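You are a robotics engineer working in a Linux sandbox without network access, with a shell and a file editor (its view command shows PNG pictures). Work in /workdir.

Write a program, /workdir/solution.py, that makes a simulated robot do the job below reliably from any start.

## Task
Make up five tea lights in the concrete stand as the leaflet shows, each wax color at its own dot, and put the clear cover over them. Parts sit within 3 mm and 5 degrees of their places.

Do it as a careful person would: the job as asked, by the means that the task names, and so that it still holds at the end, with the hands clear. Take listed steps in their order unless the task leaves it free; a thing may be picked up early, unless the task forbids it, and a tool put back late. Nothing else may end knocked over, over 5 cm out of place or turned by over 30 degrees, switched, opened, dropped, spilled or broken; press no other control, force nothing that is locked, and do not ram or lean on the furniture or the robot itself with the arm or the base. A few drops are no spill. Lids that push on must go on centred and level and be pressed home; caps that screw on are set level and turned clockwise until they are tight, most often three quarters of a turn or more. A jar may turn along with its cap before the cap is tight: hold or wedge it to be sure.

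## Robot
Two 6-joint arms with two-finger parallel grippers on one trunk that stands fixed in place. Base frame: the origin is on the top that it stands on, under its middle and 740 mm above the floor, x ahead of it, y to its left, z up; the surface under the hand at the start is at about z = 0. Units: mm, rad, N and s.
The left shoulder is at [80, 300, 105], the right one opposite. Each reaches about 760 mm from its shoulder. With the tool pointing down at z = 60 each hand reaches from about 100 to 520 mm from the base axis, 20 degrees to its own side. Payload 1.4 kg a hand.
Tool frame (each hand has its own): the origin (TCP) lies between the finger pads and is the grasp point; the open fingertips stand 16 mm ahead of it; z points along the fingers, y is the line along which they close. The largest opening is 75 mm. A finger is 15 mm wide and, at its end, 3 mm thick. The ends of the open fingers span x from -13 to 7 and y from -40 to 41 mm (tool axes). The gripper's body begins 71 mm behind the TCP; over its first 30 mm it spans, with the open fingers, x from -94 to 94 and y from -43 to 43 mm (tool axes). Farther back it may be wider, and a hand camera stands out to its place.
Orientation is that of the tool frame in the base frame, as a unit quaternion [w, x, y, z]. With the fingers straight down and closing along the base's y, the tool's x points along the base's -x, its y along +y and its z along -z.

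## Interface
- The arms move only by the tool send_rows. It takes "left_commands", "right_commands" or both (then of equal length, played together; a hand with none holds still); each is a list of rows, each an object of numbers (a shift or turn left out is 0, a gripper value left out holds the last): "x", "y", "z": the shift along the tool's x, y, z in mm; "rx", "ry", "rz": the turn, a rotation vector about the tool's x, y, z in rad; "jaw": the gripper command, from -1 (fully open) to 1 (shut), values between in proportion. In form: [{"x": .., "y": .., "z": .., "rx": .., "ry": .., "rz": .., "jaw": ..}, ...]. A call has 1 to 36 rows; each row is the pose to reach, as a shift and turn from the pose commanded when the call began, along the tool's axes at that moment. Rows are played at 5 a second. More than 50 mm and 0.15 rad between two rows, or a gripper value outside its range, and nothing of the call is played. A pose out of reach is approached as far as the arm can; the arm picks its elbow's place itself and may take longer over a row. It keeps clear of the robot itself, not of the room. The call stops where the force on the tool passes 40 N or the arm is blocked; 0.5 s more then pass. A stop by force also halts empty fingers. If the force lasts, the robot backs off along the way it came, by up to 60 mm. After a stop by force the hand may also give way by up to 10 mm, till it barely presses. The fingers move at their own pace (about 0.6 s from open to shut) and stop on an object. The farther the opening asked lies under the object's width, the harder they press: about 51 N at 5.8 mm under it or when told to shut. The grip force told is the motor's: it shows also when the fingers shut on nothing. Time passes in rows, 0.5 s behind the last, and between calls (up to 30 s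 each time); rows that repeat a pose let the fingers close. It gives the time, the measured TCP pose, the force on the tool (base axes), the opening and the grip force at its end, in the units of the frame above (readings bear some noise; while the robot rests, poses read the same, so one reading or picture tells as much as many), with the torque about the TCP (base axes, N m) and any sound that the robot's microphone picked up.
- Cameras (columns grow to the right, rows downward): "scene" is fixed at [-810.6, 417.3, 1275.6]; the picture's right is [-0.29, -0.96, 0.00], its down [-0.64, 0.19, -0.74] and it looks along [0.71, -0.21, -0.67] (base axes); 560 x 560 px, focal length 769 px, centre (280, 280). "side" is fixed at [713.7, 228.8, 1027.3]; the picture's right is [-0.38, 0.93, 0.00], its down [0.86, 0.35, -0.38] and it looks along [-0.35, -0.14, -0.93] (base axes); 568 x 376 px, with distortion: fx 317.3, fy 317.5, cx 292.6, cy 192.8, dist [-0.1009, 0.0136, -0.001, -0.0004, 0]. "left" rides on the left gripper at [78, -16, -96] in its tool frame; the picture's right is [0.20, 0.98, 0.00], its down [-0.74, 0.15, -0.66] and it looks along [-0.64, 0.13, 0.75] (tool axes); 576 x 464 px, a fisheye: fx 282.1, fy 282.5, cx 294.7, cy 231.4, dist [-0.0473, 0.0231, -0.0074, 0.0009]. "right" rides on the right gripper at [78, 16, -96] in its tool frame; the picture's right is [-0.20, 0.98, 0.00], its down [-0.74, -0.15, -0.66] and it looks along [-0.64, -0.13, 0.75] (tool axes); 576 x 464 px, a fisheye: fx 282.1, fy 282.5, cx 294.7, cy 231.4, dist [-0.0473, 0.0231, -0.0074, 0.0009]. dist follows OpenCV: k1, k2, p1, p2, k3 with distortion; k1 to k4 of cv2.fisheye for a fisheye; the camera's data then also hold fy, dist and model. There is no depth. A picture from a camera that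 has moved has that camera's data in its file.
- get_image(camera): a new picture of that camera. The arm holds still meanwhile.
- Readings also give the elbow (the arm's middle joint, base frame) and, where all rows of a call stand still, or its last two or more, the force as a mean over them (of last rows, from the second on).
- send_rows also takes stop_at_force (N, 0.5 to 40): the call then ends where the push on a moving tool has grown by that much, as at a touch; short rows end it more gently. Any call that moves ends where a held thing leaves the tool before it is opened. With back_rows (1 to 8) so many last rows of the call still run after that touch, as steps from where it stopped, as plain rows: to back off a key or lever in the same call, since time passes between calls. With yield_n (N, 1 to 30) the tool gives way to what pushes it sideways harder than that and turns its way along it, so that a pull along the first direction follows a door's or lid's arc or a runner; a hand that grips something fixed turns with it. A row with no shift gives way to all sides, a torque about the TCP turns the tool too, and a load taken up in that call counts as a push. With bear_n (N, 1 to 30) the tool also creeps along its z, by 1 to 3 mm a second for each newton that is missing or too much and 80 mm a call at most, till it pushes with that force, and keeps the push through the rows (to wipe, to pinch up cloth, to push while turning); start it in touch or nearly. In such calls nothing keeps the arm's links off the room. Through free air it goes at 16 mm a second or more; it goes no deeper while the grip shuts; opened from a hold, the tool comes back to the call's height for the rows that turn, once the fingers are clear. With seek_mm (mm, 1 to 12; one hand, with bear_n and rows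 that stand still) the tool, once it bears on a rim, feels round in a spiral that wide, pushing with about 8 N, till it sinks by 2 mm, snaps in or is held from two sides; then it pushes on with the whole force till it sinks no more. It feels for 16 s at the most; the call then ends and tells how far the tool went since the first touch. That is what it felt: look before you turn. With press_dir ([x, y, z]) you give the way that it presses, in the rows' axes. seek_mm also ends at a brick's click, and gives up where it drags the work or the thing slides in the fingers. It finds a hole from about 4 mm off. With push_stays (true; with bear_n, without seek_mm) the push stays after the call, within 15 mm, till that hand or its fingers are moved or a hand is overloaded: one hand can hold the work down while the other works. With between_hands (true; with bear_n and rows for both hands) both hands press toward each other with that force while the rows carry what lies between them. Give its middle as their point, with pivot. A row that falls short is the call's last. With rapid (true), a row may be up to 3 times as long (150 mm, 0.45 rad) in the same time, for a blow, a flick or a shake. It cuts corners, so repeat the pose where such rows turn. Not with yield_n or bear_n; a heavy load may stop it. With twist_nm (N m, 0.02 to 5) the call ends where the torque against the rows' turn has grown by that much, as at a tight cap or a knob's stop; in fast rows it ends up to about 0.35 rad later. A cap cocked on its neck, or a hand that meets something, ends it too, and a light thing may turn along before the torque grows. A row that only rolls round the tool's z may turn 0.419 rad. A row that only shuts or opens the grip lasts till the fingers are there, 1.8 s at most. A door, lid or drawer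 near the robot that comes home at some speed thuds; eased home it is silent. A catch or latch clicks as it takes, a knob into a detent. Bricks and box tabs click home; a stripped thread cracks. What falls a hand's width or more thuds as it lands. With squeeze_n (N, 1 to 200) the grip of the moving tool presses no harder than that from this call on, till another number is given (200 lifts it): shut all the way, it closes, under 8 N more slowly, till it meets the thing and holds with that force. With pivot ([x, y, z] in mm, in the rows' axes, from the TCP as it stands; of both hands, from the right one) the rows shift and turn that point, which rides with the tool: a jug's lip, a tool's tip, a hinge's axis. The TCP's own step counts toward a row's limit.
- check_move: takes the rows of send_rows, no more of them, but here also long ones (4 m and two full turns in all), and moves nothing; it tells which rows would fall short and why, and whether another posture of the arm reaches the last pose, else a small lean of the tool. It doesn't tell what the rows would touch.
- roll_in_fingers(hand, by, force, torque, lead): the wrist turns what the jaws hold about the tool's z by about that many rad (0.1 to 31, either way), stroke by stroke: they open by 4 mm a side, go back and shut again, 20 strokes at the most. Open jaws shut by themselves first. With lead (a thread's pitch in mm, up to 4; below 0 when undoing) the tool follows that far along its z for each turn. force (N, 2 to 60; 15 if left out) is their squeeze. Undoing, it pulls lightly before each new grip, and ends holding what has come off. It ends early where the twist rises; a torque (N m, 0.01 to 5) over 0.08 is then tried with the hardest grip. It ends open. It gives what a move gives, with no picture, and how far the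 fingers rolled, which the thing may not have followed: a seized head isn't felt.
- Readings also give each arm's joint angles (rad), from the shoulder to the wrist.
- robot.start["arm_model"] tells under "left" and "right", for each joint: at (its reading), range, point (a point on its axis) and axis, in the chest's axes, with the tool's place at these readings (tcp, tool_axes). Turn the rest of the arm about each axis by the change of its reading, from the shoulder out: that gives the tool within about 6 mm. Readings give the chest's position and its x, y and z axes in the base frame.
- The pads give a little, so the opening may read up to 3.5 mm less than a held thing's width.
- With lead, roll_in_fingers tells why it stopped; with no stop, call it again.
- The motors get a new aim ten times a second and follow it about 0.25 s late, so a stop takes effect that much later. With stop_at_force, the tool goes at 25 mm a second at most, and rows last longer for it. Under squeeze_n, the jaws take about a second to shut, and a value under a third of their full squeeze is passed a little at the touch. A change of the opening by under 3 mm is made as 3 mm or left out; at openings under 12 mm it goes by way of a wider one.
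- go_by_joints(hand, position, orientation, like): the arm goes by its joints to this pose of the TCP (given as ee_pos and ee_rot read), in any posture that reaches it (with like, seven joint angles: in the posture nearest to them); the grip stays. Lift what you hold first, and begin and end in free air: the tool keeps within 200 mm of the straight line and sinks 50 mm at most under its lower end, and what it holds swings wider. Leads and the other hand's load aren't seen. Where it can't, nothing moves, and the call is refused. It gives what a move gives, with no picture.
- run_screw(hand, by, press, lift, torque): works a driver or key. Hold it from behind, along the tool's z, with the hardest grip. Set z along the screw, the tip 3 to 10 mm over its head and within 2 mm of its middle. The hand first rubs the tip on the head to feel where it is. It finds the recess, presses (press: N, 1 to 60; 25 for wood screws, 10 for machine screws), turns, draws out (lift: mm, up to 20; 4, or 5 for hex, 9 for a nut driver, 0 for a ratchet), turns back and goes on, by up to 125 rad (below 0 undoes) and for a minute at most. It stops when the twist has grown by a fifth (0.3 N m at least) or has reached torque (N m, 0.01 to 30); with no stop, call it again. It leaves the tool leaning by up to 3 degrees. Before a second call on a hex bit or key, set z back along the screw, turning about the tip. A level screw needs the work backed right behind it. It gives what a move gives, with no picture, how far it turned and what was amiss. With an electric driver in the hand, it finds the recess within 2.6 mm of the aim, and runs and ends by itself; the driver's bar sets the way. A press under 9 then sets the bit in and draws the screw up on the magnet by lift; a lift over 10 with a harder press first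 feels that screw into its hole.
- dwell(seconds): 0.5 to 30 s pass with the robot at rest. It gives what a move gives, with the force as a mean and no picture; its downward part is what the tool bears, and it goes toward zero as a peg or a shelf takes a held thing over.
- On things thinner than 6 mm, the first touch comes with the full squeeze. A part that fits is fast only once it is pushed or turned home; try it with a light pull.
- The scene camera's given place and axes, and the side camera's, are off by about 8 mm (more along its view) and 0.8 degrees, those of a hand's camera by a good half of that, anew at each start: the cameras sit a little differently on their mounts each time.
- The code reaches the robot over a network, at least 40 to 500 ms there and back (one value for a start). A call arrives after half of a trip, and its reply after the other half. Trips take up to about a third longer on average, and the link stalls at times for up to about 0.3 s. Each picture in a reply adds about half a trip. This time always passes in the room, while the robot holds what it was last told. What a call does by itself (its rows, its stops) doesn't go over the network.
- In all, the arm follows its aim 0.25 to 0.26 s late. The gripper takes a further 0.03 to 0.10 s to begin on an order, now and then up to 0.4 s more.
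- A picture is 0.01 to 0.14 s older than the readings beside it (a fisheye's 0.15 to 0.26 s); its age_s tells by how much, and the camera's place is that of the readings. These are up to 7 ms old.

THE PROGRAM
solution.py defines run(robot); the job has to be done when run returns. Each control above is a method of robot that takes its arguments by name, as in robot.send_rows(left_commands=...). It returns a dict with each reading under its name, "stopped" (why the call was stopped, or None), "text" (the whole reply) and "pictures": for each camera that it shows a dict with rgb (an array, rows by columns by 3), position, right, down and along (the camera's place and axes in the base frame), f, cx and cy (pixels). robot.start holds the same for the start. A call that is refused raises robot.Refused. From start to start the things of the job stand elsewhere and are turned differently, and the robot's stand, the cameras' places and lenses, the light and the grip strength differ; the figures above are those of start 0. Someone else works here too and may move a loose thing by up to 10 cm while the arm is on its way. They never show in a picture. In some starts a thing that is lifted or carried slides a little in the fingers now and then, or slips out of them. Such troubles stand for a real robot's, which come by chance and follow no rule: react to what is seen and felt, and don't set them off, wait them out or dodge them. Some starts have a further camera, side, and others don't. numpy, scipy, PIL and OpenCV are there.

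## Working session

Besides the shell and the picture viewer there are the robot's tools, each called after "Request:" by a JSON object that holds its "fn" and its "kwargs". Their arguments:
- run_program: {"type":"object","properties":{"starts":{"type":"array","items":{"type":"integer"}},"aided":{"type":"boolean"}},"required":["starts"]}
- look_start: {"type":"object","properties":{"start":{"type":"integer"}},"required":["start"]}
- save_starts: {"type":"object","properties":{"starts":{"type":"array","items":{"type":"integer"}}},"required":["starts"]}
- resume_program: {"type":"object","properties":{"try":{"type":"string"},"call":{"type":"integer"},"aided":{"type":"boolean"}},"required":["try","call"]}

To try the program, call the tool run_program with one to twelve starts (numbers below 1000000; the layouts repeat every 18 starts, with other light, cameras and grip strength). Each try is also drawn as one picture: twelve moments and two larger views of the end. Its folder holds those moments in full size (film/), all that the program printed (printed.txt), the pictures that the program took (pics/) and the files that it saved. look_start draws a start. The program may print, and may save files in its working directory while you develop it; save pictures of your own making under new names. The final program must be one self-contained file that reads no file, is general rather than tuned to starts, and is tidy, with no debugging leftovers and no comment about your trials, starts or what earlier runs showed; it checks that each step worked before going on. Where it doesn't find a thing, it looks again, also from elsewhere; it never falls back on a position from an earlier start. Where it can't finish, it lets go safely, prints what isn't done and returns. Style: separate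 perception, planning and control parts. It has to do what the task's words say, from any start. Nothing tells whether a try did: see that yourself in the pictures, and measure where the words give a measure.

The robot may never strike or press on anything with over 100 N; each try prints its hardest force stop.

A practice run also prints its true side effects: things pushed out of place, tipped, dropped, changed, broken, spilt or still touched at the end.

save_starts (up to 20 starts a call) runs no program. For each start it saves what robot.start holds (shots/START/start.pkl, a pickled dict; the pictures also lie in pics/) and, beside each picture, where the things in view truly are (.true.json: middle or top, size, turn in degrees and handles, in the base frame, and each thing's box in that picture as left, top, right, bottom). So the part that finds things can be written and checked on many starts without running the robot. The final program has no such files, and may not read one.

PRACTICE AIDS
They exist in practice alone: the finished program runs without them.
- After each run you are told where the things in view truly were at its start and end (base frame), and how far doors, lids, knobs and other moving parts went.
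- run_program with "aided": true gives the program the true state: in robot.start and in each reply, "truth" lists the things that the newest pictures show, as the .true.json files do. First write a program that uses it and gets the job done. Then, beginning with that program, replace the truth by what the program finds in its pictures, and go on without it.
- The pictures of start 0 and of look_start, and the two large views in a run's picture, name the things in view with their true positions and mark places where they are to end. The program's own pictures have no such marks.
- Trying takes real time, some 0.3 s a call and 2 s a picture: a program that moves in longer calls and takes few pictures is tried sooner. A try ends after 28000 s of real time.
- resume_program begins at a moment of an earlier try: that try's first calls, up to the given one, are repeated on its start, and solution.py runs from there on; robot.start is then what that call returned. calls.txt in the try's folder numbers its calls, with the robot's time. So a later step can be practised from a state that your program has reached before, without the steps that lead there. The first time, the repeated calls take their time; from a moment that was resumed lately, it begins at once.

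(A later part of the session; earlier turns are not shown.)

```bash
cd /workdir; cat src/s1_geometry.py src/s2_pictures.py src/s3_edges.py
```

```text
"""Make up five tea lights in the concrete stand and put the clear cover over them.

The parts go in as the leaflet shows: cups, wicks, wax blanks, cover. The file has five parts:
geometry, perception, planning, control and the job. Units are mm, rad, N and s. Places are in
the base frame, with the table top at z = 0.
"""
import itertools
from collections import Counter
from dataclasses import dataclass, field
from functools import cache, cached_property

import cv2
import numpy as np
from scipy.ndimage import gaussian_filter1d
from scipy.optimize import linear_sum_assignment
from scipy.spatial.transform import Rotation

# ======================================================================================
# Geometry: sizes, frames, arm kinematics and cameras
# ======================================================================================

HANDS = ("left", "right")
UP = np.array([0.0, 0.0, 1.0])

RADIUS = {"cup": 20.0, "wick": 7.0, "wax": 17.5}
HEIGHT = {"cup": 22.0, "wick": 31.0, "wax": 20.0, "stand": 18.0, "cover": 42.0}
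OUTLINE = np.array([126.0, 29.0])  # half length and width of the stand's foot and of the cover
BLOCK = np.array([123.3, 26.4])  # the same of the raised block that the cover goes over
LEDGE = 8.0  # height of the ledge that the cover rests on
FLOOR = 10.0  # height of the pockets' floors
SEAT_HEIGHT = {"cup": FLOOR, "wick": 12.0, "wax": 13.0, "cover": LEDGE}  # where each part's foot comes to rest
POCKETS = 48.0 * np.arange(-2, 3)
POCKET_RADIUS = 20.8
DOT_RADIUS = 10.5
LEAFLET_WIDTH = 420.0
LEAFLET = np.array([[0.0, -96.5, 0.0], [0.0, 55.0, 265.0], [0.0, 96.5, 0.0]])  # side view: foot, top, rear
POLE = np.array([[0.0, 0.0, 60.0], [-150.0, 0.0, 520.0], [-110.0, 0.0, 640.0]])  # the mast between the arms
HUES = {"pink": 346.0, "yellow": 46.0, "green": 108.0, "blue": 211.0, "purple": 271.0}

ARM_BASE = {"left": np.array([60.0, 300.0, 0.0]), "right": np.array([60.0, -300.0, 0.0])}
UPPER_ARM = 264.0
FOREARM = np.array([-60.0, 0.0, 245.0])
WRIST = 74.0
WRIST_TO_TCP = np.array([44.0, 0.0, 166.3])
JOINT_RANGE = np.array([[-2.3, 2.3], [-1.45, 2.0], [0.27, 2.95], [-1.5, 1.5], [-1.4, 1.4], [-2.0, 2.0]])
FULL_OPENING = 75.0
FINGERTIP = 16.0
# A finger's outline in the tool frame, y counted outward from its pad: back edge, tip, front edge.
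FINGER = np.array([[-71.8, 3.5, -56.8], [-7.5, -0.2, 14.7], [3.4, 0.3, 16.2], [4.9, 2.6, 16.7],
                   [5.0, 7.5, -11.2], [4.5, 23.9, -49.2], [0.6, 27.4, -57.7]])


def turn(axis, angle):
    """Rotation about coordinate axis 0, 1 or 2; the angle may be an array."""
    angle = np.asarray(angle, float)
    rot = np.zeros(angle.shape + (3, 3))
    i, j = (axis + 1) % 3, (axis + 2) % 3
    rot[..., axis, axis] = 1.0
    rot[..., i, i] = rot[..., j, j] = np.cos(angle)
    rot[..., j, i] = np.sin(angle)
    rot[..., i, j] = -rot[..., j, i]
    return rot


def from_rotvec(vector):
    return cv2.Rodrigues(np.asarray(vector, float))[0]


def to_rotvec(rot):
    return Rotation.from_matrix(rot).as_rotvec()


def norm(vectors):
    return np.linalg.norm(vectors, axis=-1)


def unit(vectors):
    return vectors / (norm(vectors)[..., None] + 1e-12)


def wrap(angle, period=2 * np.pi):
    return (angle + period / 2) % period - period / 2


def heading(angle):
    return np.stack([np.cos(angle), np.sin(angle), np.zeros(np.shape(angle))], -1)


def at_height(point, z):
    return np.array([point[0], point[1], z], float)


def bearing(hand, point):
    """Direction and distance of a point from an arm's base."""
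    x, y = np.asarray(point)[:2] - ARM_BASE[hand][:2]
    return np.arctan2(y, x), np.hypot(x, y)


class Pose:
    """A frame: origin p and axes R. `a @ b` chains frames, `a(points)` maps points out of one."""

    def __init__(self, p=(0.0, 0.0, 0.0), R=None):
        self.p = np.array(p, float)
        self.R = np.eye(3) if R is None else R

    def __call__(self, points):
        return np.asarray(points, float) @ self.R.T + self.p

    def __matmul__(self, other):
        return Pose(self(other.p), self.R @ other.R)

    def local(self, points):
        return (np.asarray(points, float) - self.p) @ self.R

    def inverse(self):
        return Pose(-self.p @ self.R, self.R.T)

    def shifted(self, shift):
        return Pose(self.p + shift, self.R)

    def nudged(self, step):
        """Shifted by step[:3] and turned about its origin by step[3:]."""
        return Pose(self.p + step[:3], from_rotvec(step[3:]) @ self.R)

    def __getitem__(self, index):
        return Pose(self.p[index], self.R[index])

    def step_to(self, other):
        return np.r_[other.p - self.p, to_rotvec(other.R @ self.R.T)]

    @property
    def yaw(self):
        return np.arctan2(self.R[1, 0], self.R[0, 0])


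def batch(poses):
    return Pose([pose.p for pose in poses], np.array([pose.R for pose in poses]))


def on_table(x, y, yaw=0.0):
    return Pose((x, y, 0.0), turn(2, yaw))


def tool_axes(yaw, pitch=0.0):
    """Fingers down, closing level and across `yaw`, their tips leaning by `pitch` toward `yaw`."""
    return turn(2, yaw) @ turn(1, np.pi - pitch)


def facing(tool):
    """The `yaw` of tool_axes that a tool pose has."""
    return np.arctan2(-tool.R[0, 1], tool.R[1, 1])


def link_frames(hand, q):
    """Origins and axes at shoulder, elbow, wrist pitch joint, wrist centre and TCP.

    The joints are base, shoulder, elbow, wrist pitch, wrist yaw and roll; q may be a batch.
    """
    q = np.asarray(q, float)
    column = turn(2, q[..., 0])
    upper = column @ turn(1, q[..., 1])
    fore = upper @ turn(1, q[..., 2])
    wrist = fore @ turn(1, q[..., 3])
    tool = wrist @ turn(0, q[..., 4]) @ turn(2, q[..., 5])
    shoulder = ARM_BASE[hand] + column @ [20.0, 0.0, 105.0]
    elbow = shoulder + UPPER_ARM * upper[..., 2]
    pitch_joint = elbow + fore @ FOREARM
    centre = pitch_joint + WRIST * wrist[..., 2]
    tcp = centre + tool @ WRIST_TO_TCP
    return (shoulder, elbow, pitch_joint, centre, tcp), (upper, fore, wrist, wrist, tool)


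def forward(hand, q):
    origins, axes = link_frames(hand, q)
    return Pose(origins[-1], axes[-1])


def inverse(hand, pose):
    """Joint angles for a TCP pose or a batch of them, elbow up. Out of reach, the elbow comes out straight."""
    x, y, z = np.moveaxis(pose.p - pose.R @ WRIST_TO_TCP - ARM_BASE[hand], -1, 0)
    base = np.arctan2(y, x)
    axes = turn(2, -base) @ pose.R
    side = -np.arcsin(np.clip(axes[..., 1, 2], -1.0, 1.0))
    slope = np.arctan2(axes[..., 0, 2], axes[..., 2, 2]) % (2 * np.pi)
    rest = turn(0, -side) @ turn(1, -slope) @ axes
    out = np.hypot(x, y) - 20.0 - WRIST * np.sin(slope)
    rise = z - 105.0 - WRIST * np.cos(slope)
    fore = norm(FOREARM)
    bend = np.arccos(np.clip((out**2 + rise**2 - UPPER_ARM**2 - fore**2) / (2 * UPPER_ARM * fore), -1.0, 1.0))
    shoulder = np.arctan2(out, rise) - np.arctan2(fore * np.sin(bend), UPPER_ARM + fore * np.cos(bend))
    elbow = bend + np.arctan2(-FOREARM[0], FOREARM[2])
    roll = np.arctan2(rest[..., 1, 0], rest[..., 0, 0])
    return np.stack([base, shoulder, elbow, slope - shoulder - elbow, side, roll], -1)


def joint_margin(q):
    return np.minimum(q - JOINT_RANGE[:, 0], JOINT_RANGE[:, 1] - q).min(-1)


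def gravity_torques(hand, q):
    """Rough weight torques (N m) on shoulder, elbow, wrist pitch and wrist yaw."""
    (shoulder, elbow, pitch_joint, centre, _), (upper, _, wrist, _, tool) = link_frames(hand, q)
    masses = [(1.5, (shoulder + elbow) / 2), (1.0, (elbow + pitch_joint) / 2), (0.9, centre),
              (0.6, centre + 70.0 * tool[..., 2])]
    joints = [(shoulder, upper[..., 1]), (elbow, upper[..., 1]), (pitch_joint, upper[..., 1]), (centre, wrist[..., 0])]
    torques = []
    for first, (origin, axis) in enumerate(joints):
        lever = sum(mass * (place - origin) for mass, place in masses[first:])
        torques.append(9.81e-3 * (lever[..., 0] * axis[..., 1] - lever[..., 1] * axis[..., 0]))
    return np.stack(torques, -1)


def arm_spheres(hand, q):
    """Centres and radii of spheres that cover the arm from the shoulder to the gripper's neck."""
    (shoulder, elbow, pitch_joint, centre, _), (_, fore, wrist, _, tool) = link_frames(hand, q)
    knuckle = elbow + FOREARM[0] * fore[..., 0]
    spheres = [(shoulder + t * (elbow - shoulder), 42.0) for t in np.linspace(0.2, 1.0, 5)]
    spheres += [(knuckle + t * (pitch_joint - knuckle), 42.0) for t in np.linspace(0.0, 1.0, 6)]
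    spheres += [(centre - 58.0 * wrist[..., 0], 42.0), (centre, 40.0), (centre + 45.0 * tool[..., 2], 38.0)]
    return np.stack([place for place, _ in spheres], -2), np.array([radius for _, radius in spheres])


def gripper_spheres(hand, opening):
    """Centres (tool frame) and radii of spheres that cover fingers, gripper body and camera."""
    finger = [(3, 1.5, 14, 2), (-6, 1.5, 14, 2), (2, 2.5, 6, 3), (-12, 2.5, 6, 3), (1, 4, -4, 4), (-10, 4, -4, 4),
              (-20, 4, -4, 4), (-2, 7, -17, 7), (-15, 7, -17, 7), (-29, 7, -17, 7), (-6, 11, -35, 11),
              (-25, 10, -36, 10), (-46, 9, -36, 9), (-8, 15, -56, 15), (-35, 14, -56, 14), (-62, 14, -57, 13),
              (-82, 14, -58, 13)]
    spheres = [(x, sign * (y + opening / 2), z, r) for sign in (-1, 1) for x, y, z, r in finger]
    spheres += [(x, y, -78, 22) for x in (-76, -44, -12) for y in (-26, 26)] + [(-82, 0, -98, 22)]
    side = -16.0 if hand == "left" else 16.0
    spheres += [(84, side, -103, 19), (55, 0.8 * side, -110, 10), (25, 0.6 * side, -116, 10)]
    spheres = np.array(spheres, float)
    return spheres[:, :3], spheres[:, 3]


def column_spheres(hand):
    return ARM_BASE[hand] + np.outer([30.0, 70.0, 105.0], UP), np.array([40.0, 40.0, 48.0])


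def robot_spheres(hand, q, column=True):
    """Centres and radii of spheres that cover a whole arm with its open hand, and its column."""
    centres, radii = gripper_spheres(hand, FULL_OPENING)
    parts = [arm_spheres(hand, q), (forward(hand, q)(centres), radii)] + [column_spheres(hand)] * column
    return tuple(np.concatenate(some) for some in zip(*parts))


def mast_spheres():
    centres = np.vstack([np.linspace(POLE[0], POLE[1], 16), np.linspace(POLE[1], POLE[2], 5), 20.0 * UP])
    return centres, np.r_[np.full(len(centres) - 1, 40.0), 56.0]


def leaflet_distance(local):
    """Distance of points, given in the leaflet's frame, from the wedge that it fills."""
    foot, top, rear = LEAFLET
    front, back = (unit(np.cross([1.0, 0.0, 0.0], b - a)) for a, b in ((foot, top), (top, rear)))
    section = np.max([(local - foot) @ front, (local - rear) @ back, local[..., 2] - top[2], foot[1] - local[..., 1]], 0)
    return box_distance(np.stack([np.abs(local[..., 0]) - LEAFLET_WIDTH / 2, section], -1))


def box_distance(excess):
    """Signed distance from a box, given by how far a point lies beyond each pair of its faces."""
    return norm(np.maximum(excess, 0.0)) + np.minimum(excess.max(-1), 0.0)


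class Camera:
    """A pinhole, radially distorted or fisheye camera at a pose."""

    def __init__(self, picture, pose=None):
        if pose is None:
            left, _, right = np.linalg.svd(np.array([picture["right"], picture["down"], picture["along"]], float).T)
            pose = Pose(picture["position"], left @ right)
        self.pose = pose
        self.focal = np.array([picture["f"], picture.get("fy", picture["f"])], float)
        self.centre = np.array([picture["cx"], picture["cy"]], float)
        self.fisheye = picture.get("model") == "fisheye"
        self.dist = np.array(picture.get("dist", np.zeros(5)), float)
        if self.fisheye:
            self.focal, self.centre = self.focal + 0.45, self.centre + [0.85, 0.55]  # for where edges show in pixels

    def at(self, pose):
        moved = object.__new__(Camera)
        moved.__dict__.update(self.__dict__, pose=pose)
        return moved

    def _stretch(self, square):
        k = self.dist
        return 1 + square * (k[0] + square * (k[1] + square * (k[2] + square * k[3])))

    def pixels(self, local):
        """Pixels of points given in the camera's own frame."""
        x, y, z = local[..., 0], local[..., 1], local[..., 2]
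        if self.fisheye:
            off = np.hypot(x, y) + 1e-9
            angle = np.minimum(np.arctan2(off, z), 1.8)
            scale = angle * self._stretch(angle**2) / off
            return np.stack([x * scale, y * scale], -1) * self.focal + self.centre
        z = np.maximum(z, 1e-3)
        x, y, k = x / z, y / z, self.dist
        square = np.minimum(x * x + y * y, 2.0)
        scale = 1 + square * (k[0] + square * (k[1] + square * k[4]))
        return np.stack([x * scale + 2 * k[2] * x * y + k[3] * (square + 2 * x * x),
                         y * scale + 2 * k[3] * x * y + k[2] * (square + 2 * y * y)], -1) * self.focal + self.centre

    def project(self, points):
        return self.pixels(self.pose.local(points))

    def rays(self, pixels):
        """Unit directions of the fisheye camera's pixels."""
        flat = (np.asarray(pixels, float) - self.centre) / self.focal
        bent = norm(flat) + 1e-9
        angle = bent
        for _ in range(6):
            angle = bent / self._stretch(angle**2)
        return np.concatenate([flat * (np.sin(angle) / bent)[..., None], np.cos(angle)[..., None]], -1) @ self.pose.R.T

    def on_plane(self, pixels, z):
        rays = self.rays(pixels)
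        return self.pose.p + rays * ((z - self.pose.p[2]) / np.minimum(rays[..., 2], -1e-3))[..., None]
from s1_geometry import *  # dev
# ======================================================================================
# Perception, part 1: pictures
# ======================================================================================

FISHEYE_RADIUS = 301.0


def polyline(corners, step, closed=False):
    """Points about `step` apart along a line through the corners."""
    corners = np.asarray(corners, float)
    ends = np.roll(corners, -1, 0) if closed else corners[1:]
    return np.vstack([np.linspace(a, b, int(norm(b - a) / step) + 2)[:-1] for a, b in zip(corners, ends)])


def grid(*axes):
    return np.stack(np.meshgrid(*axes, indexing="ij"), -1)


class View:
    """A picture, its camera and a mask of the pixels that aren't known to be hidden."""

    def __init__(self, picture, camera):
        self.raw = picture["rgb"]
        self.camera = camera
        self.clear = np.zeros(self.raw.shape[:2], np.uint8)
        self.clear[2:-2, 2:-2] = 1
        if camera.fisheye:
            rows, columns = np.indices(self.clear.shape)
            self.clear[np.hypot(columns - camera.centre[0], rows - camera.centre[1]) > FISHEYE_RADIUS] = 0

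    def through(self, pose):
        """The same view, with the camera's pose given in another frame."""
        view = object.__new__(View)
        view.__dict__.update(self.__dict__, layers=self.layers, camera=self.camera.at(pose))
        return view

    def hide_polygon(self, points, margin):
        corners = np.clip(self.camera.project(points), -3000, 3000).round().astype(np.int32)
        cv2.fillPoly(self.clear, [corners], 0)
< truncated lines 360-394 >
... = np.zeros(((len(flat) // width + 1) * width, 2), np.float32)
        padded[:len(flat)] = flat
        padded = padded.reshape(-1, width, 2)
        found = cv2.remap(image, padded, None, cv2.INTER_LINEAR).reshape((-1,) + image.shape[2:])
        return found[:len(flat)].reshape(pixels.shape[:-1] + image.shape[2:])

    def shows(self, points):
        """Which points lie ahead of the camera and in clear parts of the picture."""
        local = self.camera.pose.local(points)
        return (self.colours(self.camera.pixels(local), self.clear) > 0) & (local[..., 2] > 1.0)

    def shed(self):
        """Frees the memory of the derived images."""
        for name in ("rgb", "balanced", "layers", "slopes"):
            self.__dict__.pop(name, None)

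    @cached_property
    def rgb(self):
        return self.raw.astype(np.float32)

    @cached_property
    def well_clear(self):
        return cv2.erode(self.clear, np.ones((35, 35), np.uint8))

    @cached_property
    def table_colour(self):
        points = grid(np.arange(0.0, 750.0, 12.0), np.arange(-350.0, 560.0, 12.0), [0.0]).reshape(-1, 3)
        colours = self.colours(self.camera.project(points[self.shows(points)]))
        grey = colours[(np.ptp(colours, axis=1) < 0.25 * colours.max(1)) & (colours.min(1) > 25.0)]
        return np.median(grey, 0) if len(grey) > 20 else np.full(3, 70.0)

    @cached_property
    def balanced(self):
        """The picture with the grey table made neutral."""
        return self.rgb * (self.table_colour.mean() / self.table_colour).astype(np.float32)

    @cached_property
    def layers(self):
        """Brightness and colourfulness."""
        return np.dstack([self.balanced.mean(2), np.ptp(self.balanced, axis=2)])

    @cached_property
    def slopes(self):
        """Gradients of the layers, flattened so that faint edges count nearly like strong ones."""
        rows, columns = np.gradient(cv2.GaussianBlur(self.layers, (0, 0), 1.1), axis=(0, 1))
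        faint = 0.4 + 0.015 * cv2.GaussianBlur(self.layers[..., 0], (0, 0), 3.0)[..., None]
        size = (np.hypot(rows, columns) + faint) / np.maximum(self.clear[..., None], 1e-6)
        return np.dstack([columns / size, rows / size])[..., [0, 2, 1, 3]].astype(np.float32)


def find_leaflet(views, robot_points, guess=None):
    """Pose of the leaning leaflet, an obstacle: where its face best covers the paper in the views."""
    foot, top, _ = LEAFLET
    across, up = grid(np.linspace(-0.6, 0.6, 24), np.linspace(-0.13, 1.13, 19)).reshape(-1, 2).T
    sheet = foot + up[:, None] * (top - foot) + across[:, None] * [LEAFLET_WIDTH, 0.0, 0.0]
    weights = np.where((np.abs(across) < 0.5) & (np.abs(up - 0.5) < 0.5), 1.0, -0.5)
    facing = unit(np.cross([1.0, 0.0, 0.0], top - foot))
    papers = []
    for view in views:
        relative = view.rgb / view.table_colour
        paper = (relative.min(2) > 1.45) & (np.ptp(relative, axis=2) < 0.3 * relative.max(2))
        paper = cv2.morphologyEx(paper.astype(np.uint8), cv2.MORPH_CLOSE, np.ones((7, 7), np.uint8))
        papers.append(cv2.GaussianBlur((paper - 0.55).astype(np.float32) * view.clear, (0, 0), 2.0))

    def scores(places, every=1):
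        axes, origins = turn(2, places[:, 2]), places[:, None] * [1, 1, 0]
        points = sheet[::every] @ axes.transpose(0, 2, 1) + origins
        total = -50.0 * (leaflet_distance((robot_points - origins) @ axes).min(1) < 0.0)
        for view, paper in zip(views, papers):
            local = view.camera.pose.local(points)
            slant = (unit(view.camera.pose.p - points) * (axes @ facing)[:, None]).sum(-1)
            seen = view.colours(view.camera.pixels(local), paper) * (local[..., 2] > 1.0)
            total += (seen * np.sqrt(np.clip(slant, 0.0, 1.0))) @ weights[::every] * every
        return total

    if guess is None:
        places = grid(np.arange(150.0, 900.0, 30.0), np.arange(-690.0, 700.0, 30.0), np.arange(0.0, 6.2, 0.2)).reshape(-1, 3)
        faces_work = (heading(places[:, 2] - np.pi / 2)[:, :2] * unit([300.0, 100.0] - places[:, :2])).sum(1) > 0.4
        places = places[faces_work]
        best = places[np.argsort(np.concatenate([scores(some, 5) for some in np.array_split(places, 20)]))[-12:]]
    else:
        best = np.array([[guess.p[0], guess.p[1], guess.yaw]])
    for step in (16.0, 16.0, 8.0, 8.0, 4.0, 4.0, 2.0):
        nearby = best[:, None] + grid(*[[-1, 0, 1]] * 3).reshape(-1, 3) * [step, step, step / 200.0]
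        found = scores(nearby.reshape(-1, 3)).reshape(len(best), -1)
        best = nearby[np.arange(len(best)), found.argmax(1)]
    return on_table(*best[found.max(1).argmax()])
from s2_pictures import *  # dev
# ======================================================================================
# Perception, part 2: outlines of the parts, and their fit to the edges in a picture
# ======================================================================================

BRIGHT, DARK, COLOURED, SHINY = range(4)  # how the inner side of an edge differs from the outer; shiny: in any way


@dataclass
class Outline:
    """Points on edges, in a thing's own frame. Seen from the camera, the inner side is on their left."""
    points: np.ndarray
    tangents: np.ndarray
    look: np.ndarray
    group: np.ndarray

    def __add__(self, other):
        return Outline(np.vstack([self.points, other.points]), np.vstack([self.tangents, other.tangents]),
                       np.r_[self.look, other.look], np.r_[self.group, other.group + self.group.max(initial=0) + 1])

    def __getitem__(self, chosen):
        return Outline(self.points[chosen], self.tangents[chosen], self.look[chosen], self.group[chosen])

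    def __len__(self):
        return len(self.points)


def circle(centre, radius, look, count=40):
    angles = np.arange(count) * 2 * np.pi / count
    return Outline(centre + radius * heading(angles), heading(angles + np.pi / 2), np.full(count, look), np.zeros(count, int))


def lines(starts, ends, look, step, inset=2.0):
    """Straight edges, each a group of its own, leaving out `inset` at their ends."""
    outline = circle(UP, 0.0, look, 0)
    for start, end in zip(np.asarray(starts, float), np.asarray(ends, float)):
        length = norm(end - start)
        if length > 2 * inset:
            count = int((length - 2 * inset) / step) + 1
            points = start + np.outer(inset + (np.arange(count) + 0.5) * (length - 2 * inset) / count, unit(end - start))
            outline += Outline(points, np.tile(unit(end - start), (count, 1)), np.full(count, look), np.zeros(count, int))
    return outline


def rectangle(half, z):
    return np.c_[np.array([[1, 1], [-1, 1], [-1, -1], [1, -1]]) * half, np.full(4, z)]


def unhidden(outline, eye, cylinders):
    """The part of an outline that no upright cylinder (x, y, top, radius) hides."""
    seen = np.ones(len(outline), bool)
    start = outline.points
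    for *centre, top, radius in cylinders:
        way = ((eye - start) * (top - start[:, 2:]) / (eye[2] - start[:, 2:]))[:, :2]
        share = np.clip(((centre - start[:, :2]) * way).sum(1) / ((way**2).sum(1) + 1e-9), 0.0, 1.0)
        seen &= (start[:, 2] >= top) | (norm(start[:, :2] + share[:, None] * way - centre) > radius)
    return outline[seen]


def part_outline(kind, eye, seated=False):
    """The telling edges of a cup, wick or wax blank, where their rounded rims show them."""
    if kind == "cup":
        return circle(21.5 * UP, 20.5, SHINY)
    if kind == "wick":
        return unhidden(circle(0.6 * UP, 7.1, BRIGHT, 24), eye, [(0.0, 0.0, HEIGHT[kind], 2.0)])
    upper, lower = circle(18.8 * UP, 17.95, COLOURED), circle(UP, 17.7, COLOURED)
    facing = unit(lower.points[:, :2]) @ eye[:2] - RADIUS[kind]
    if seated:
        return upper[facing < 0.0]
    return upper[facing < 0.0] + lower[facing > 0.0] + circle(19.35 * UP, 2.0, DARK, 12)


def stand_outline(eye, filled):
    """The stand's edges, and those of its pockets, of which some may be `filled`."""
    block, ledge, foot = rectangle(BLOCK, HEIGHT["stand"]), rectangle(OUTLINE - 0.3, LEDGE - 0.3), rectangle(OUTLINE, 0.3)
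    outline = circle(UP, 0.0, BRIGHT, 0)
    for k in range(4):
        outward = unit(np.cross(block[k] - block[k - 1], UP))
        lean = (eye - block[k]) @ outward / (eye[2] - block[k, 2])
        step = 3.0 if k % 2 == 0 else 4.5
        if lean < 0.05:
            rim = block if lean < -0.3 else ledge
            outline += lines([rim[k - 1]], [rim[k]], BRIGHT, step)
        elif lean > 0.2:
            outline += lines([block[k - 1]], [block[k]], BRIGHT, step) + lines([foot[k - 1]], [foot[k]], SHINY, 2 * step)
    for along, level in zip(POCKETS, filled):
        outline += circle([along, 0.0, HEIGHT["stand"] - 1.0], POCKET_RADIUS, DARK, 24)
        if not level:
            dot = circle([along, 0.0, FLOOR], DOT_RADIUS, COLOURED, 20)
            at_rim = dot.points + (eye - dot.points) * (HEIGHT["stand"] - FLOOR) / (eye[2] - FLOOR)
            outline += dot[norm(at_rim[:, :2] - [along, 0.0]) < POCKET_RADIUS - 2.5]
    cups = [(along, 0.0, FLOOR + HEIGHT["cup"], RADIUS["cup"] + 0.7) for along, level in zip(POCKETS, filled) if level]
    return unhidden(outline, eye, cups)


def cover_outline(eye):
    """The clear cover shows sharp edges only where a wall faces the camera."""
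    top = rectangle(OUTLINE - 0.3, HEIGHT["cover"])
    near = [k for k in range(4) if (eye - top[k]) @ unit(np.cross(top[k] - top[k - 1], UP)) > 0.12 * (eye[2] - top[k, 2])]
    return lines(np.roll(top, 1, 0)[near], top[near], BRIGHT, 3.0, 4.0)


def finger_outline(opening):
    one, other = ((FINGER + [0.0, opening / 2, 0.0]) * [1, side, 1] for side in (-1, 1))
    one[0], other[0] = (0.7 * finger[0] + 0.3 * finger[1] for finger in (one, other))
    return lines(one[:-1], one[1:], DARK, 3.5, 0.9) + lines(other[1:], other[:-1], DARK, 3.5, 0.9)


@dataclass
class Fit:
    """A fitted pose, the edges that bear it out, and the shares of the outline seen and borne out."""
    pose: Pose
    outline: Outline
    pixels: np.ndarray
    normals: np.ndarray
    seen: float
    support: float


def projected(view, outline, pose):
    """An outline's pixels, its outward normals there and how the pixels move as the pose is nudged."""
    points = pose(outline.points)
    pixels = view.camera.project(points)
    shifts = np.stack([view.camera.project(points + 0.01 * axis) - pixels for axis in np.eye(3)], -1) / 0.01
    along = (shifts @ (outline.tangents @ pose.R.T)[..., None])[..., 0]
    turns = np.cross((points - pose.p)[:, None], shifts)
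    return pixels, unit(along[:, ::-1] * [-1.0, 1.0]), np.concatenate([shifts, turns], -1)


def edge_strength(look, brightening, colouring):
    """How well the rise of brightness and of colourfulness, outward across an edge, suits its look."""
    shiny = np.maximum(np.maximum(-brightening, 0.7 * brightening), -colouring)
    return np.select([look == BRIGHT, look == DARK, look == COLOURED], [-brightening, brightening, -colouring], shiny)


def search(view, outline, pose, reach, swing=0.0):
    """The pose, shifted level by up to `reach` and turned by up to `swing`, that suits the edges best."""
    outline = outline[::len(outline) // 160 + 1]
    pixels, normals, moves = projected(view, outline, pose)
    steps = [np.linspace(-limit, limit, 2 * min(int(limit * np.median(norm(moves[..., k])) / 1.6 + 0.9), most) + 1)
             for k, limit, most in ((0, reach, 25), (1, reach, 25), (5, swing, 8))]
    steps = grid(*steps).reshape(-1, 3)
    shifted = pixels + np.einsum("npk,sk->snp", moves[..., [0, 1, 5]], steps)

    def strengths(outward):
        slopes = view.colours(shifted + outward * normals, view.slopes)
        return edge_strength(outline.look, (slopes[..., :2] * normals).sum(-1), (slopes[..., 2:] * normals).sum(-1))

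    scores = strengths(0.0).mean(1) - 0.06 * (steps[:, :2] ** 2).sum(1) / reach**2
    if (outline.look == SHINY).all():
        scores -= 0.7 * strengths(4.0).mean(1)
    x, y, yaw = steps[scores.argmax()]
    return pose.nudged(np.array([x, y, 0.0, 0.0, 0.0, yaw]))


def edge_offsets(view, outline, pixels, normals, reach):
    """How far along each normal the strongest fitting edge (of shiny things, the outermost) lies, and which are distinct."""
    offsets = np.arange(-reach - 2.0, reach + 2.01, 0.5)
    along = np.linspace(-0.8, 0.8, 3)[:, None, None, None] * normals[:, None, ::-1] * [-1.0, 1.0]
    layers = view.colours(pixels[:, None] + offsets[:, None] * normals[:, None] + along, view.layers).mean(0)
    rise = gaussian_filter1d(layers, 1.5, axis=1, order=1)[:, 3:-3] * 2.0
    strength = edge_strength(outline.look[:, None], rise[..., 0], rise[..., 1])
    least = 0.8 + 0.02 * layers[..., 0].mean(1)
    inner = strength[:, 1:-1]
    crests = (inner >= np.maximum(strength[:, :-2], strength[:, 2:])) & (inner > np.maximum(least, 0.3 * inner.max(1))[:, None])
    outermost = (crests * np.arange(inner.shape[1])).argmax(1)
    rows, peak = np.arange(len(pixels)), np.where(outline.look == SHINY, outermost, inner.argmax(1)) + 1
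    before, at, after = (strength[rows, peak + k] for k in (-1, 0, 1))
    distinct = (at >= np.maximum(before, after)) & (at > least)
    between = np.clip(0.25 * (before - after) / (before - 2 * at + after - 1e-6), -0.5, 0.5)
    return offsets[peak + 3] + between, distinct


def fit(view, outline, pose, spread, reaches=(3.0, 2.0, 1.5)):
    """Fits a pose that is near already; `spread` tells how free its three shifts and three turns are."""
    whole = max(len(outline), 1)
    outline = outline[view.shows(pose(outline.points))]
    if len(outline) < 6:
        return Fit(pose, outline[:0], np.zeros((0, 2)), np.zeros((0, 2)), 0.0, 0.0)
    step = np.zeros(6)
    for reach in reaches:
        pixels, normals, moves = projected(view, outline, pose.nudged(step))
        offsets, distinct = edge_offsets(view, outline, pixels, normals, reach)
        slopes = np.einsum("np,npk->nk", normals, moves)
        change = np.zeros(6)
        for scale in (reach / 2, reach / 3, 0.5):
            weights = distinct / (1 + ((offsets - slopes @ change) / scale) ** 2) / 0.7**2
            change = np.linalg.solve(slopes.T @ (slopes * weights[:, None]) + np.diag(1 / np.square(spread)),
                                     slopes.T @ (weights * offsets) - step / np.square(spread))
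        step = step + change
    good = distinct & (np.abs(offsets - slopes @ change) < 1.0)
    return Fit(pose.nudged(step), outline[good], (pixels + offsets[:, None] * normals)[good], normals[good],
               len(outline) / whole, good.mean())


def fit_fingers(view, tool, opening):
    """Fits the hand's own fingers, which show how its camera sits on it."""
    outline = finger_outline(opening)
    fits = [fit(view, outline, search(view, outline, tool.shifted(rise * UP), 14.0), [5.0] * 3 + [0.007] * 3)
            for rise in np.arange(-16.0, 16.1, 2.0)]
    return max(fits, key=lambda found: found.support)
```

```bash
cd /workdir; cat src/s3_find.py src/s4_estimate.py
```

```text
from s3_edges import *  # dev
# ======================================================================================
# Perception, part 3: where in a picture there may be parts
# ======================================================================================


def hue_of(colours):
    """Hue in degrees and saturation."""
    hsv = cv2.cvtColor(np.asarray(colours, np.float32).reshape(-1, 1, 3), cv2.COLOR_RGB2HSV).reshape(np.shape(colours))
    return hsv[..., 0], hsv[..., 1]


def colour_votes(view, centre, radius):
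    """How much a level ring looks like each wax colour, and whether it plainly has one of them.

    Shade shifts the hues, so it counts little.
    """
    points = circle(centre, radius, BRIGHT, 16).points
    points = points[view.shows(points)]
    if len(points) < 4:
        return np.zeros(len(HUES)), False
    colours = view.colours(view.camera.project(points), view.balanced)
    hue, saturation = hue_of(colours)
    likeness = (saturation[:, None] > 0.17) * np.exp(-(wrap(hue[:, None] - list(HUES.values()), 360.0) / 25.0) ** 2)
    light = np.minimum(colours.max(-1) / (2.0 * view.table_colour.mean()), 1.0)
    return light**2 @ likeness / 16, (likeness > 0.45).mean(0).max() > 0.7


def is_grey(view, points, darkest):
    """Which points look like the table."""
    colours = view.colours(view.camera.project(points), view.balanced) / view.table_colour.mean()
    return (np.ptp(colours, axis=-1) < 0.25 * colours.max(-1)) & (colours.min(-1) > darkest) & (colours.max(-1) < 1.7)


def shows_well(view, camera, points):
    """Where small things would be found, by a camera that has the view's clear parts."""
    local = camera.pose.local(points)
    near = (norm(local) < 370.0) & (camera.pose.p[2] > 0.48 * norm(local)) & (local[..., 2] > 0.0)
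    return near & (view.colours(camera.pixels(local), view.well_clear) > 0)


def overhead(view, height, step, centre=None, half=330.0):
    """A level grid of points, their pixels, and which of them the view shows from well above."""
    eye = view.camera.pose.p
    centre = eye if centre is None else centre
    points = grid(*(np.arange(-half, half, step, dtype=np.float32) + np.float32(middle) for middle in centre[:2]), [height])[:, :, 0]
    local = view.camera.pose.local(points)
    pixels = view.camera.pixels(local)
    steep = eye[2] - height > 0.36 * norm(local)
    return points, pixels, steep & (local[..., 2] > 1.0) & (view.colours(pixels, view.clear) > 0)


def peaks(scores, least, apart):
    return (scores > least) & (scores >= cv2.dilate(scores, np.ones((apart, apart), np.uint8)))


def ring_places(view, kind):
    """Places, the likeliest first, where a cup's shiny rim or a wick's bright disc may be.

    Slopes are complex numbers here; squaring them makes rising and falling edges count alike.
    """
    step, height, power, width = (1.6, HEIGHT["cup"], 2, 2.0) if kind == "cup" else (1.1, 0.6, 1, 1.1)
    points, pixels, shown = overhead(view, height, step, half=260 * step)
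    brightness = cv2.GaussianBlur(view.colours(pixels, view.layers)[..., 0], (0, 0), 0.75)
    slopes = np.dstack(np.gradient(brightness)) @ np.array([1.0, 1.0j], np.complex64)
    slopes = (-slopes * shown / (np.abs(slopes) + 0.4 + 0.02 * brightness)) ** power
    offsets = grid(*[np.arange(-16, 17) * step] * 2) @ [1.0, 1.0j]
    ring = np.exp(-((np.abs(offsets) - RADIUS[kind] - 0.3) / width) ** 2)
    ring = ring / ring.sum() * np.exp(1.0j * power * np.angle(offsets))
    scores = cv2.filter2D(slopes.real, -1, ring.real) + cv2.filter2D(slopes.imag, -1, ring.imag)
    best = peaks(scores, 0.34 if kind == "cup" else 0.3, 11)
    return points[best][np.argsort(-scores[best])] * [1, 1, 0]


def wax_places(view):
    """Places of coloured patches that are about as large as a wax blank."""
    hue, saturation = hue_of(cv2.GaussianBlur(view.balanced, (0, 0), 1.0))
    places = []
    for value in HUES.values():
        mask = (np.abs(wrap(hue - value, 360.0)) < 18.0) & (saturation > 0.2) & (view.layers[..., 1] > 14.0) & (view.clear > 0)
        _, _, stats, centres = cv2.connectedComponentsWithStats(mask.astype(np.uint8))
        for area, centre in zip(stats[1:, cv2.CC_STAT_AREA], centres[1:]):
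            place = view.camera.on_plane(centre, HEIGHT["wax"] / 2)
            distance = norm(place - view.camera.pose.p)
            if distance < 480.0 and 14.0 < np.sqrt(area / np.pi) * distance / view.camera.focal[0] < 26.0:
                places.append(at_height(place, 0.0))
    return places


def stem_contrast(view, pose):
    """How much a wick's stem stands out from what is beside it, or None where the view can't tell."""
    stem = pose(np.outer(np.arange(6.0, 29.0, 1.5), UP))
    pixels = view.camera.project(stem)
    off_disc = norm(view.camera.on_plane(pixels, pose.p[2]) - pose.p) > RADIUS["wick"] + 2.0
    chosen = off_disc & view.shows(stem)
    if chosen.sum() < 4:
        return None
    across = unit(pixels[-1] - pixels[0])[::-1] * [-1.0, 1.0]
    width = 1.5 + 2.0 * view.camera.focal[0] / norm(pose.p - view.camera.pose.p)
    offsets = np.arange(-2.0, 2.1, 0.5)[:, None] + [-width, 0.0, width]
    light = view.colours(pixels[chosen] + offsets[..., None, None] * across, view.layers)[..., 0]
    return np.median(light[:, 1] / np.maximum(light[:, 0], light[:, 2]), 1).max() - 1.0


def best_slab(points, evidence, step):
    """Pose and score of the stand-sized rectangle that best stands out in a map of evidence."""
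    size = evidence.shape[0]
    inner, outer = (tuple(int(2 * (half + rim) / step) // 2 * 2 + 1 for half in OUTLINE[::-1]) for rim in (-2.0, 14.0))
    best = (-np.inf, None)
    for yaw in np.arange(0.0, 180.0, 3.0):
        turned = cv2.getRotationMatrix2D((size / 2, size / 2), -yaw, 1.0)
        image = cv2.warpAffine(evidence.astype(np.float32), turned, (size, size))
        within, around = (cv2.boxFilter(image, -1, box, normalize=False, borderType=cv2.BORDER_CONSTANT) for box in (inner, outer))
        scores = within / np.prod(inner) - (around - within) / (np.prod(outer) - np.prod(inner))
        _, score, _, cell = cv2.minMaxLoc(scores)
        if score > best[0]:
            column, row = cv2.invertAffineTransform(turned) @ [*cell, 1.0]
            best = (score, on_table(*(points[0, 0, :2] + step * np.array([row, column])), np.radians(yaw)))
    return best[::-1]


def stand_place(view):
    """The likeliest pose of the pale stand in a view."""
    points, pixels, shown = overhead(view, HEIGHT["stand"] - 2.0, 3.0, half=420.0)
    pale = view.colours(pixels, view.balanced).max(-1) / view.table_colour.mean()
    return best_slab(points, shown * np.clip((pale - 1.45) * 3.0, -1.0, 1.0), 3.0)


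def cover_place(views, centre, half):
    """The likeliest pose of the cover, by the blue-green tint that it gives the table in several views.

    A place on its footprint has the tint behind it both at the height of its foot and at that of its top.
    """
    total = weight = 0.0
    for view in views:
        smooth, tints = cv2.GaussianBlur(view.raw.astype(np.float32), (0, 0), 1.5), []
        for height in (3.0, HEIGHT["cover"] - 3.0):
            points, pixels, shown = overhead(view, height, 3.0, centre, half)
            colours = view.colours(pixels, smooth) + 4.0
            tint, light = np.log(colours[..., 1:].mean(-1) / colours[..., 0]), colours.mean(-1) / view.table_colour.mean()
            shown &= (light > 0.5) & (light < 1.8) & (np.ptp(colours, axis=-1) < 0.25 * colours.max(-1))
            tints.append(np.where(shown, np.clip((tint - np.median(tint[shown] if shown.any() else 0.0)) / 0.04, -0.5, 1.0), np.inf))
        least = np.minimum(*tints)
        sure = np.where(np.isfinite(np.maximum(*tints)) | (least < 0.3), 1.0, 0.3 * np.isfinite(least))
        nearness = sure * (200.0 / norm(points - view.camera.pose.p)) ** 2
        total, weight = total + nearness * np.minimum(least, 1.0), weight + nearness
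    return best_slab(points, total / (weight + 0.1), 3.0) if views else (None, 0.0)
from s3_find import *  # dev
# ======================================================================================
# Perception, part 4: where the hands and the things truly are
# ======================================================================================

# An arm's errors, in this order: joint offsets, sag per N m of weight, play of the base joint, shift and
# tilt of the arm's footing, the camera's seat on the gripper, and joint errors that pass as the arm moves on.
OFFSET, SAG, PLAY, FOOTING, SEAT, PASSING = (slice(*ends) for ends in itertools.pairwise((0, 6, 10, 11, 16, 22, 28)))
DEGREE = np.pi / 180
USUAL_ERRORS = DEGREE * np.r_[0.0, 0.35, -0.55, 0.0, 0.0, 0.0, 0.04, 0.15, 0.63, 0.7, 0.12, 0.0, 0.0, 0.0, 0.0, -1.0, [0.0] * 12]
ERROR_SPREAD = np.r_[DEGREE * np.r_[0.6, 0.5, 0.6, 2.0, 2.0, 2.6, 0.05, 0.08, 0.16, 0.4, 0.04],
                     9.0, 3.5, 3.0, [0.25 * DEGREE] * 2, [4.5] * 3, [0.35 * DEGREE] * 3,
                     DEGREE * np.r_[0.08, 0.03, 0.03, 0.11, 0.07, 0.06]]


@dataclass(eq=False)
class Thing:
    """A part of the job. Its x, y and yaw are kept by the estimate, counted from the stand if it sits in that."""
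    kind: str
    state: np.ndarray
    estimate: object = field(repr=False)
    stand: object = None
    votes: np.ndarray = field(default_factory=lambda: np.zeros(len(HUES)))  # for each wax colour
    hits: float = 0.0  # how well it has been seen; a look from 200 mm counts one
    misses: int = 0  # how many of the latest looks lacked it

    @property
    def states(self):
        return np.r_[self.state, self.stand.state] if self.stand else self.state

    @property
    def lift(self):
        return SEAT_HEIGHT[self.kind] * UP if self.stand else 0.0 * UP

    @property
    def pose(self):
        own = on_table(*self.estimate.mean[self.state]).shifted(self.lift)
        return self.stand.pose @ own if self.stand else own

    @property
    def place(self):
        return self.pose.p


class Estimate:
    """Extended Kalman filter over both arms' errors and the places of things, fed by hand cameras."""

    def __init__(self, readings, cameras):
        self.mean = np.tile(USUAL_ERRORS, 2)
        self.covariance = np.diag(np.tile(ERROR_SPREAD, 2) ** 2)
        self.errors = {hand: np.arange(len(USUAL_ERRORS)) + k * len(USUAL_ERRORS) for k, hand in enumerate(HANDS)}
        self.lenses = cameras
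        self.mounts = {hand: readings[hand].inverse() @ cameras[hand].pose for hand in HANDS}
        self.q = {hand: inverse(hand, readings[hand]) for hand in HANDS}
        self.slack = dict.fromkeys(HANDS, 0.0)

    def follow(self, hand, reading):
        """Takes a new reading of the TCP."""
        q = inverse(hand, reading)
        self.recall(hand, q, np.clip(self.slack[hand] + (q[0] - self.q[hand][0]) / USUAL_ERRORS[PLAY][0], -1.0, 1.0))

    def recall(self, hand, q, slack):
        """Puts the arm in a posture; what was known of the passing errors fades with the change."""
        change = q - self.q[hand]
        self.q[hand], self.slack[hand] = q, slack
        self._fade(hand, np.exp(-np.abs(change) / 0.05 - norm(change) / 0.5))

    def shake(self, hand, sideways):
        """Allows for the joints having been shaken, which leaves the base joint in the middle of its play."""
        self.slack[hand] *= not sideways
        self._fade(hand, np.full(6, 0.85) if sideways else np.array([0.99, 0.85, 0.85, 0.85, 0.99, 0.99]))

    def _fade(self, hand, kept):
        passing = self.errors[hand][PASSING]
        self.mean[passing] *= kept
        self.covariance[passing] *= kept[:, None]
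        self.covariance[:, passing] *= kept
        self.covariance[passing, passing] += (1 - kept**2) * ERROR_SPREAD[PASSING] ** 2

    def _joint_errors(self, hand, q, slack, errors):
        total = errors[..., OFFSET] + errors[..., PASSING] + np.zeros_like(q)
        total[..., 1:5] += errors[..., SAG] * gravity_torques(hand, q)
        total[..., :1] -= errors[..., PLAY] * slack
        return total

    @staticmethod
    def _footing(hand, errors):
        """The pose that takes the arm from where it is said to stand to where it does."""
        shift, tilt = errors[..., FOOTING][..., :3], errors[..., FOOTING][..., 3:]
        axes = turn(0, tilt[..., 0]) @ turn(1, tilt[..., 1])
        return Pose(shift + ARM_BASE[hand] - axes @ ARM_BASE[hand], axes)

    def joints(self, hand):
        q = self.q[hand]
        return q + self._joint_errors(hand, q, self.slack[hand], self.mean[self.errors[hand]])

    def tool(self, hand):
        return self._footing(hand, self.mean[self.errors[hand]]) @ forward(hand, self.joints(hand))

    def seat(self, hand):
        """The camera's pose in the tool frame."""
        return self.mounts[hand].nudged(self.mean[self.errors[hand][SEAT]])

    def camera(self, hand):
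        return self.lenses[hand].at(self.tool(hand) @ self.seat(hand))

    def angles_for(self, hand, pose):
        """What the joints will read when the TCP is truly at the pose, or at each of a batch of poses."""
        errors = self.mean[self.errors[hand]]
        footing = self._footing(hand, errors)
        q = wanted = inverse(hand, Pose(footing.local(pose.p), footing.R.T @ pose.R))
        for _ in range(2):
            q = wanted - self._joint_errors(hand, q, 0.0, errors)
        return q

    def reading_for(self, hand, pose):
        return forward(hand, self.angles_for(hand, pose))

    def add(self, kind, pose, spread=40.0):
        size = len(self.mean)
        self.mean = np.r_[self.mean, pose.p[:2], pose.yaw]
        self.covariance = np.pad(self.covariance, (0, 3))
        thing = Thing(kind, np.arange(size, size + 3), self)
        self.loosen(thing, spread)
        return thing

    def loosen(self, thing, spread, pose=None):
        """Allows for a thing having moved, to about `pose` if that is given."""
        if pose is not None:
            self.mean[thing.state] = *pose.p[:2], pose.yaw
        self.covariance[thing.state, thing.state] += np.array([spread, spread, spread / 150.0]) ** 2

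    def _pixels(self, hand, points, states):
        """Pixels of points for a batch of states: the arm's errors, then the thing's states if they are its points."""
        errors, places = states[:, :len(USUAL_ERRORS)], states[:, len(USUAL_ERRORS):]
        if places.size:
            q = self.q[hand]
            origins, axes = link_frames(hand, q + self._joint_errors(hand, q, self.slack[hand], errors))
            for place in np.split(places, places.shape[1] // 3, 1):
                points = points @ turn(2, place[:, 2]).transpose(0, 2, 1) + place[:, None] * [1, 1, 0]
            footing = self._footing(hand, errors)
            points = ((points - footing.p[:, None]) @ footing.R - origins[-1][:, None]) @ axes[-1]
        mount, seats = self.mounts[hand], errors[:, SEAT]
        local = (points - mount.p - seats[:, None, :3]) @ (Rotation.from_rotvec(seats[:, 3:]).as_matrix() @ mount.R)
        return self.lenses[hand].pixels(local)

    def doubt(self, hand, thing):
        """By how many pixels a thing may be off the place where the camera expects it (one deviation)."""
        used = np.r_[self.errors[hand], thing.states]
        pixels = self._pixels(hand, thing.lift[None], self.mean[used] + 1e-5 * np.eye(len(used) + 1, len(used), -1))
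        slopes = (pixels[1:, 0] - pixels[0, 0]) / 1e-5
        return np.sqrt(np.linalg.eigvalsh(slopes.T @ self.covariance[np.ix_(used, used)] @ slopes)[-1])

    def sight(self, hand, thing, found, blur=0.3, gate=4.5):
        """Takes in the edges of a thing (None: the hand's own fingers) unless they are over `gate` deviations off.

        Each group of edges may be off as a whole by `blur` pixels. Returns whether they were taken in.
        """
        used, points = self.errors[hand], found.outline.points
        if thing is not None:
            used, points = np.r_[used, thing.states], points + thing.lift
        together = found.outline.group[:, None] == found.outline.group
        noise = 0.4**2 * np.eye(len(points)) + blur**2 * together * (1.0 + found.normals @ found.normals.T)
        state = prior = self.mean[used]
        for _ in range(3):
            pixels = self._pixels(hand, points, state + 1e-5 * np.eye(len(used) + 1, len(used), -1))
            misses = ((found.pixels - pixels) * found.normals).sum(-1)
            slopes = (misses[0] - misses[1:]).T / 1e-5
            surprise = misses[0] - slopes @ (prior - state)
            shared = self.covariance[:, used] @ slopes.T
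            gain = np.linalg.solve(slopes @ shared[used] + noise, np.c_[shared.T, surprise]).T
            gain, pull = gain[:-1], gain[-1]
            state = prior + gain[used] @ surprise
        if pull @ slopes @ shared[used] @ pull > gate**2:
            return False
        self.mean += gain @ surprise
        self.covariance -= gain @ shared.T
        self.covariance = (self.covariance + self.covariance.T) / 2
        return True
```

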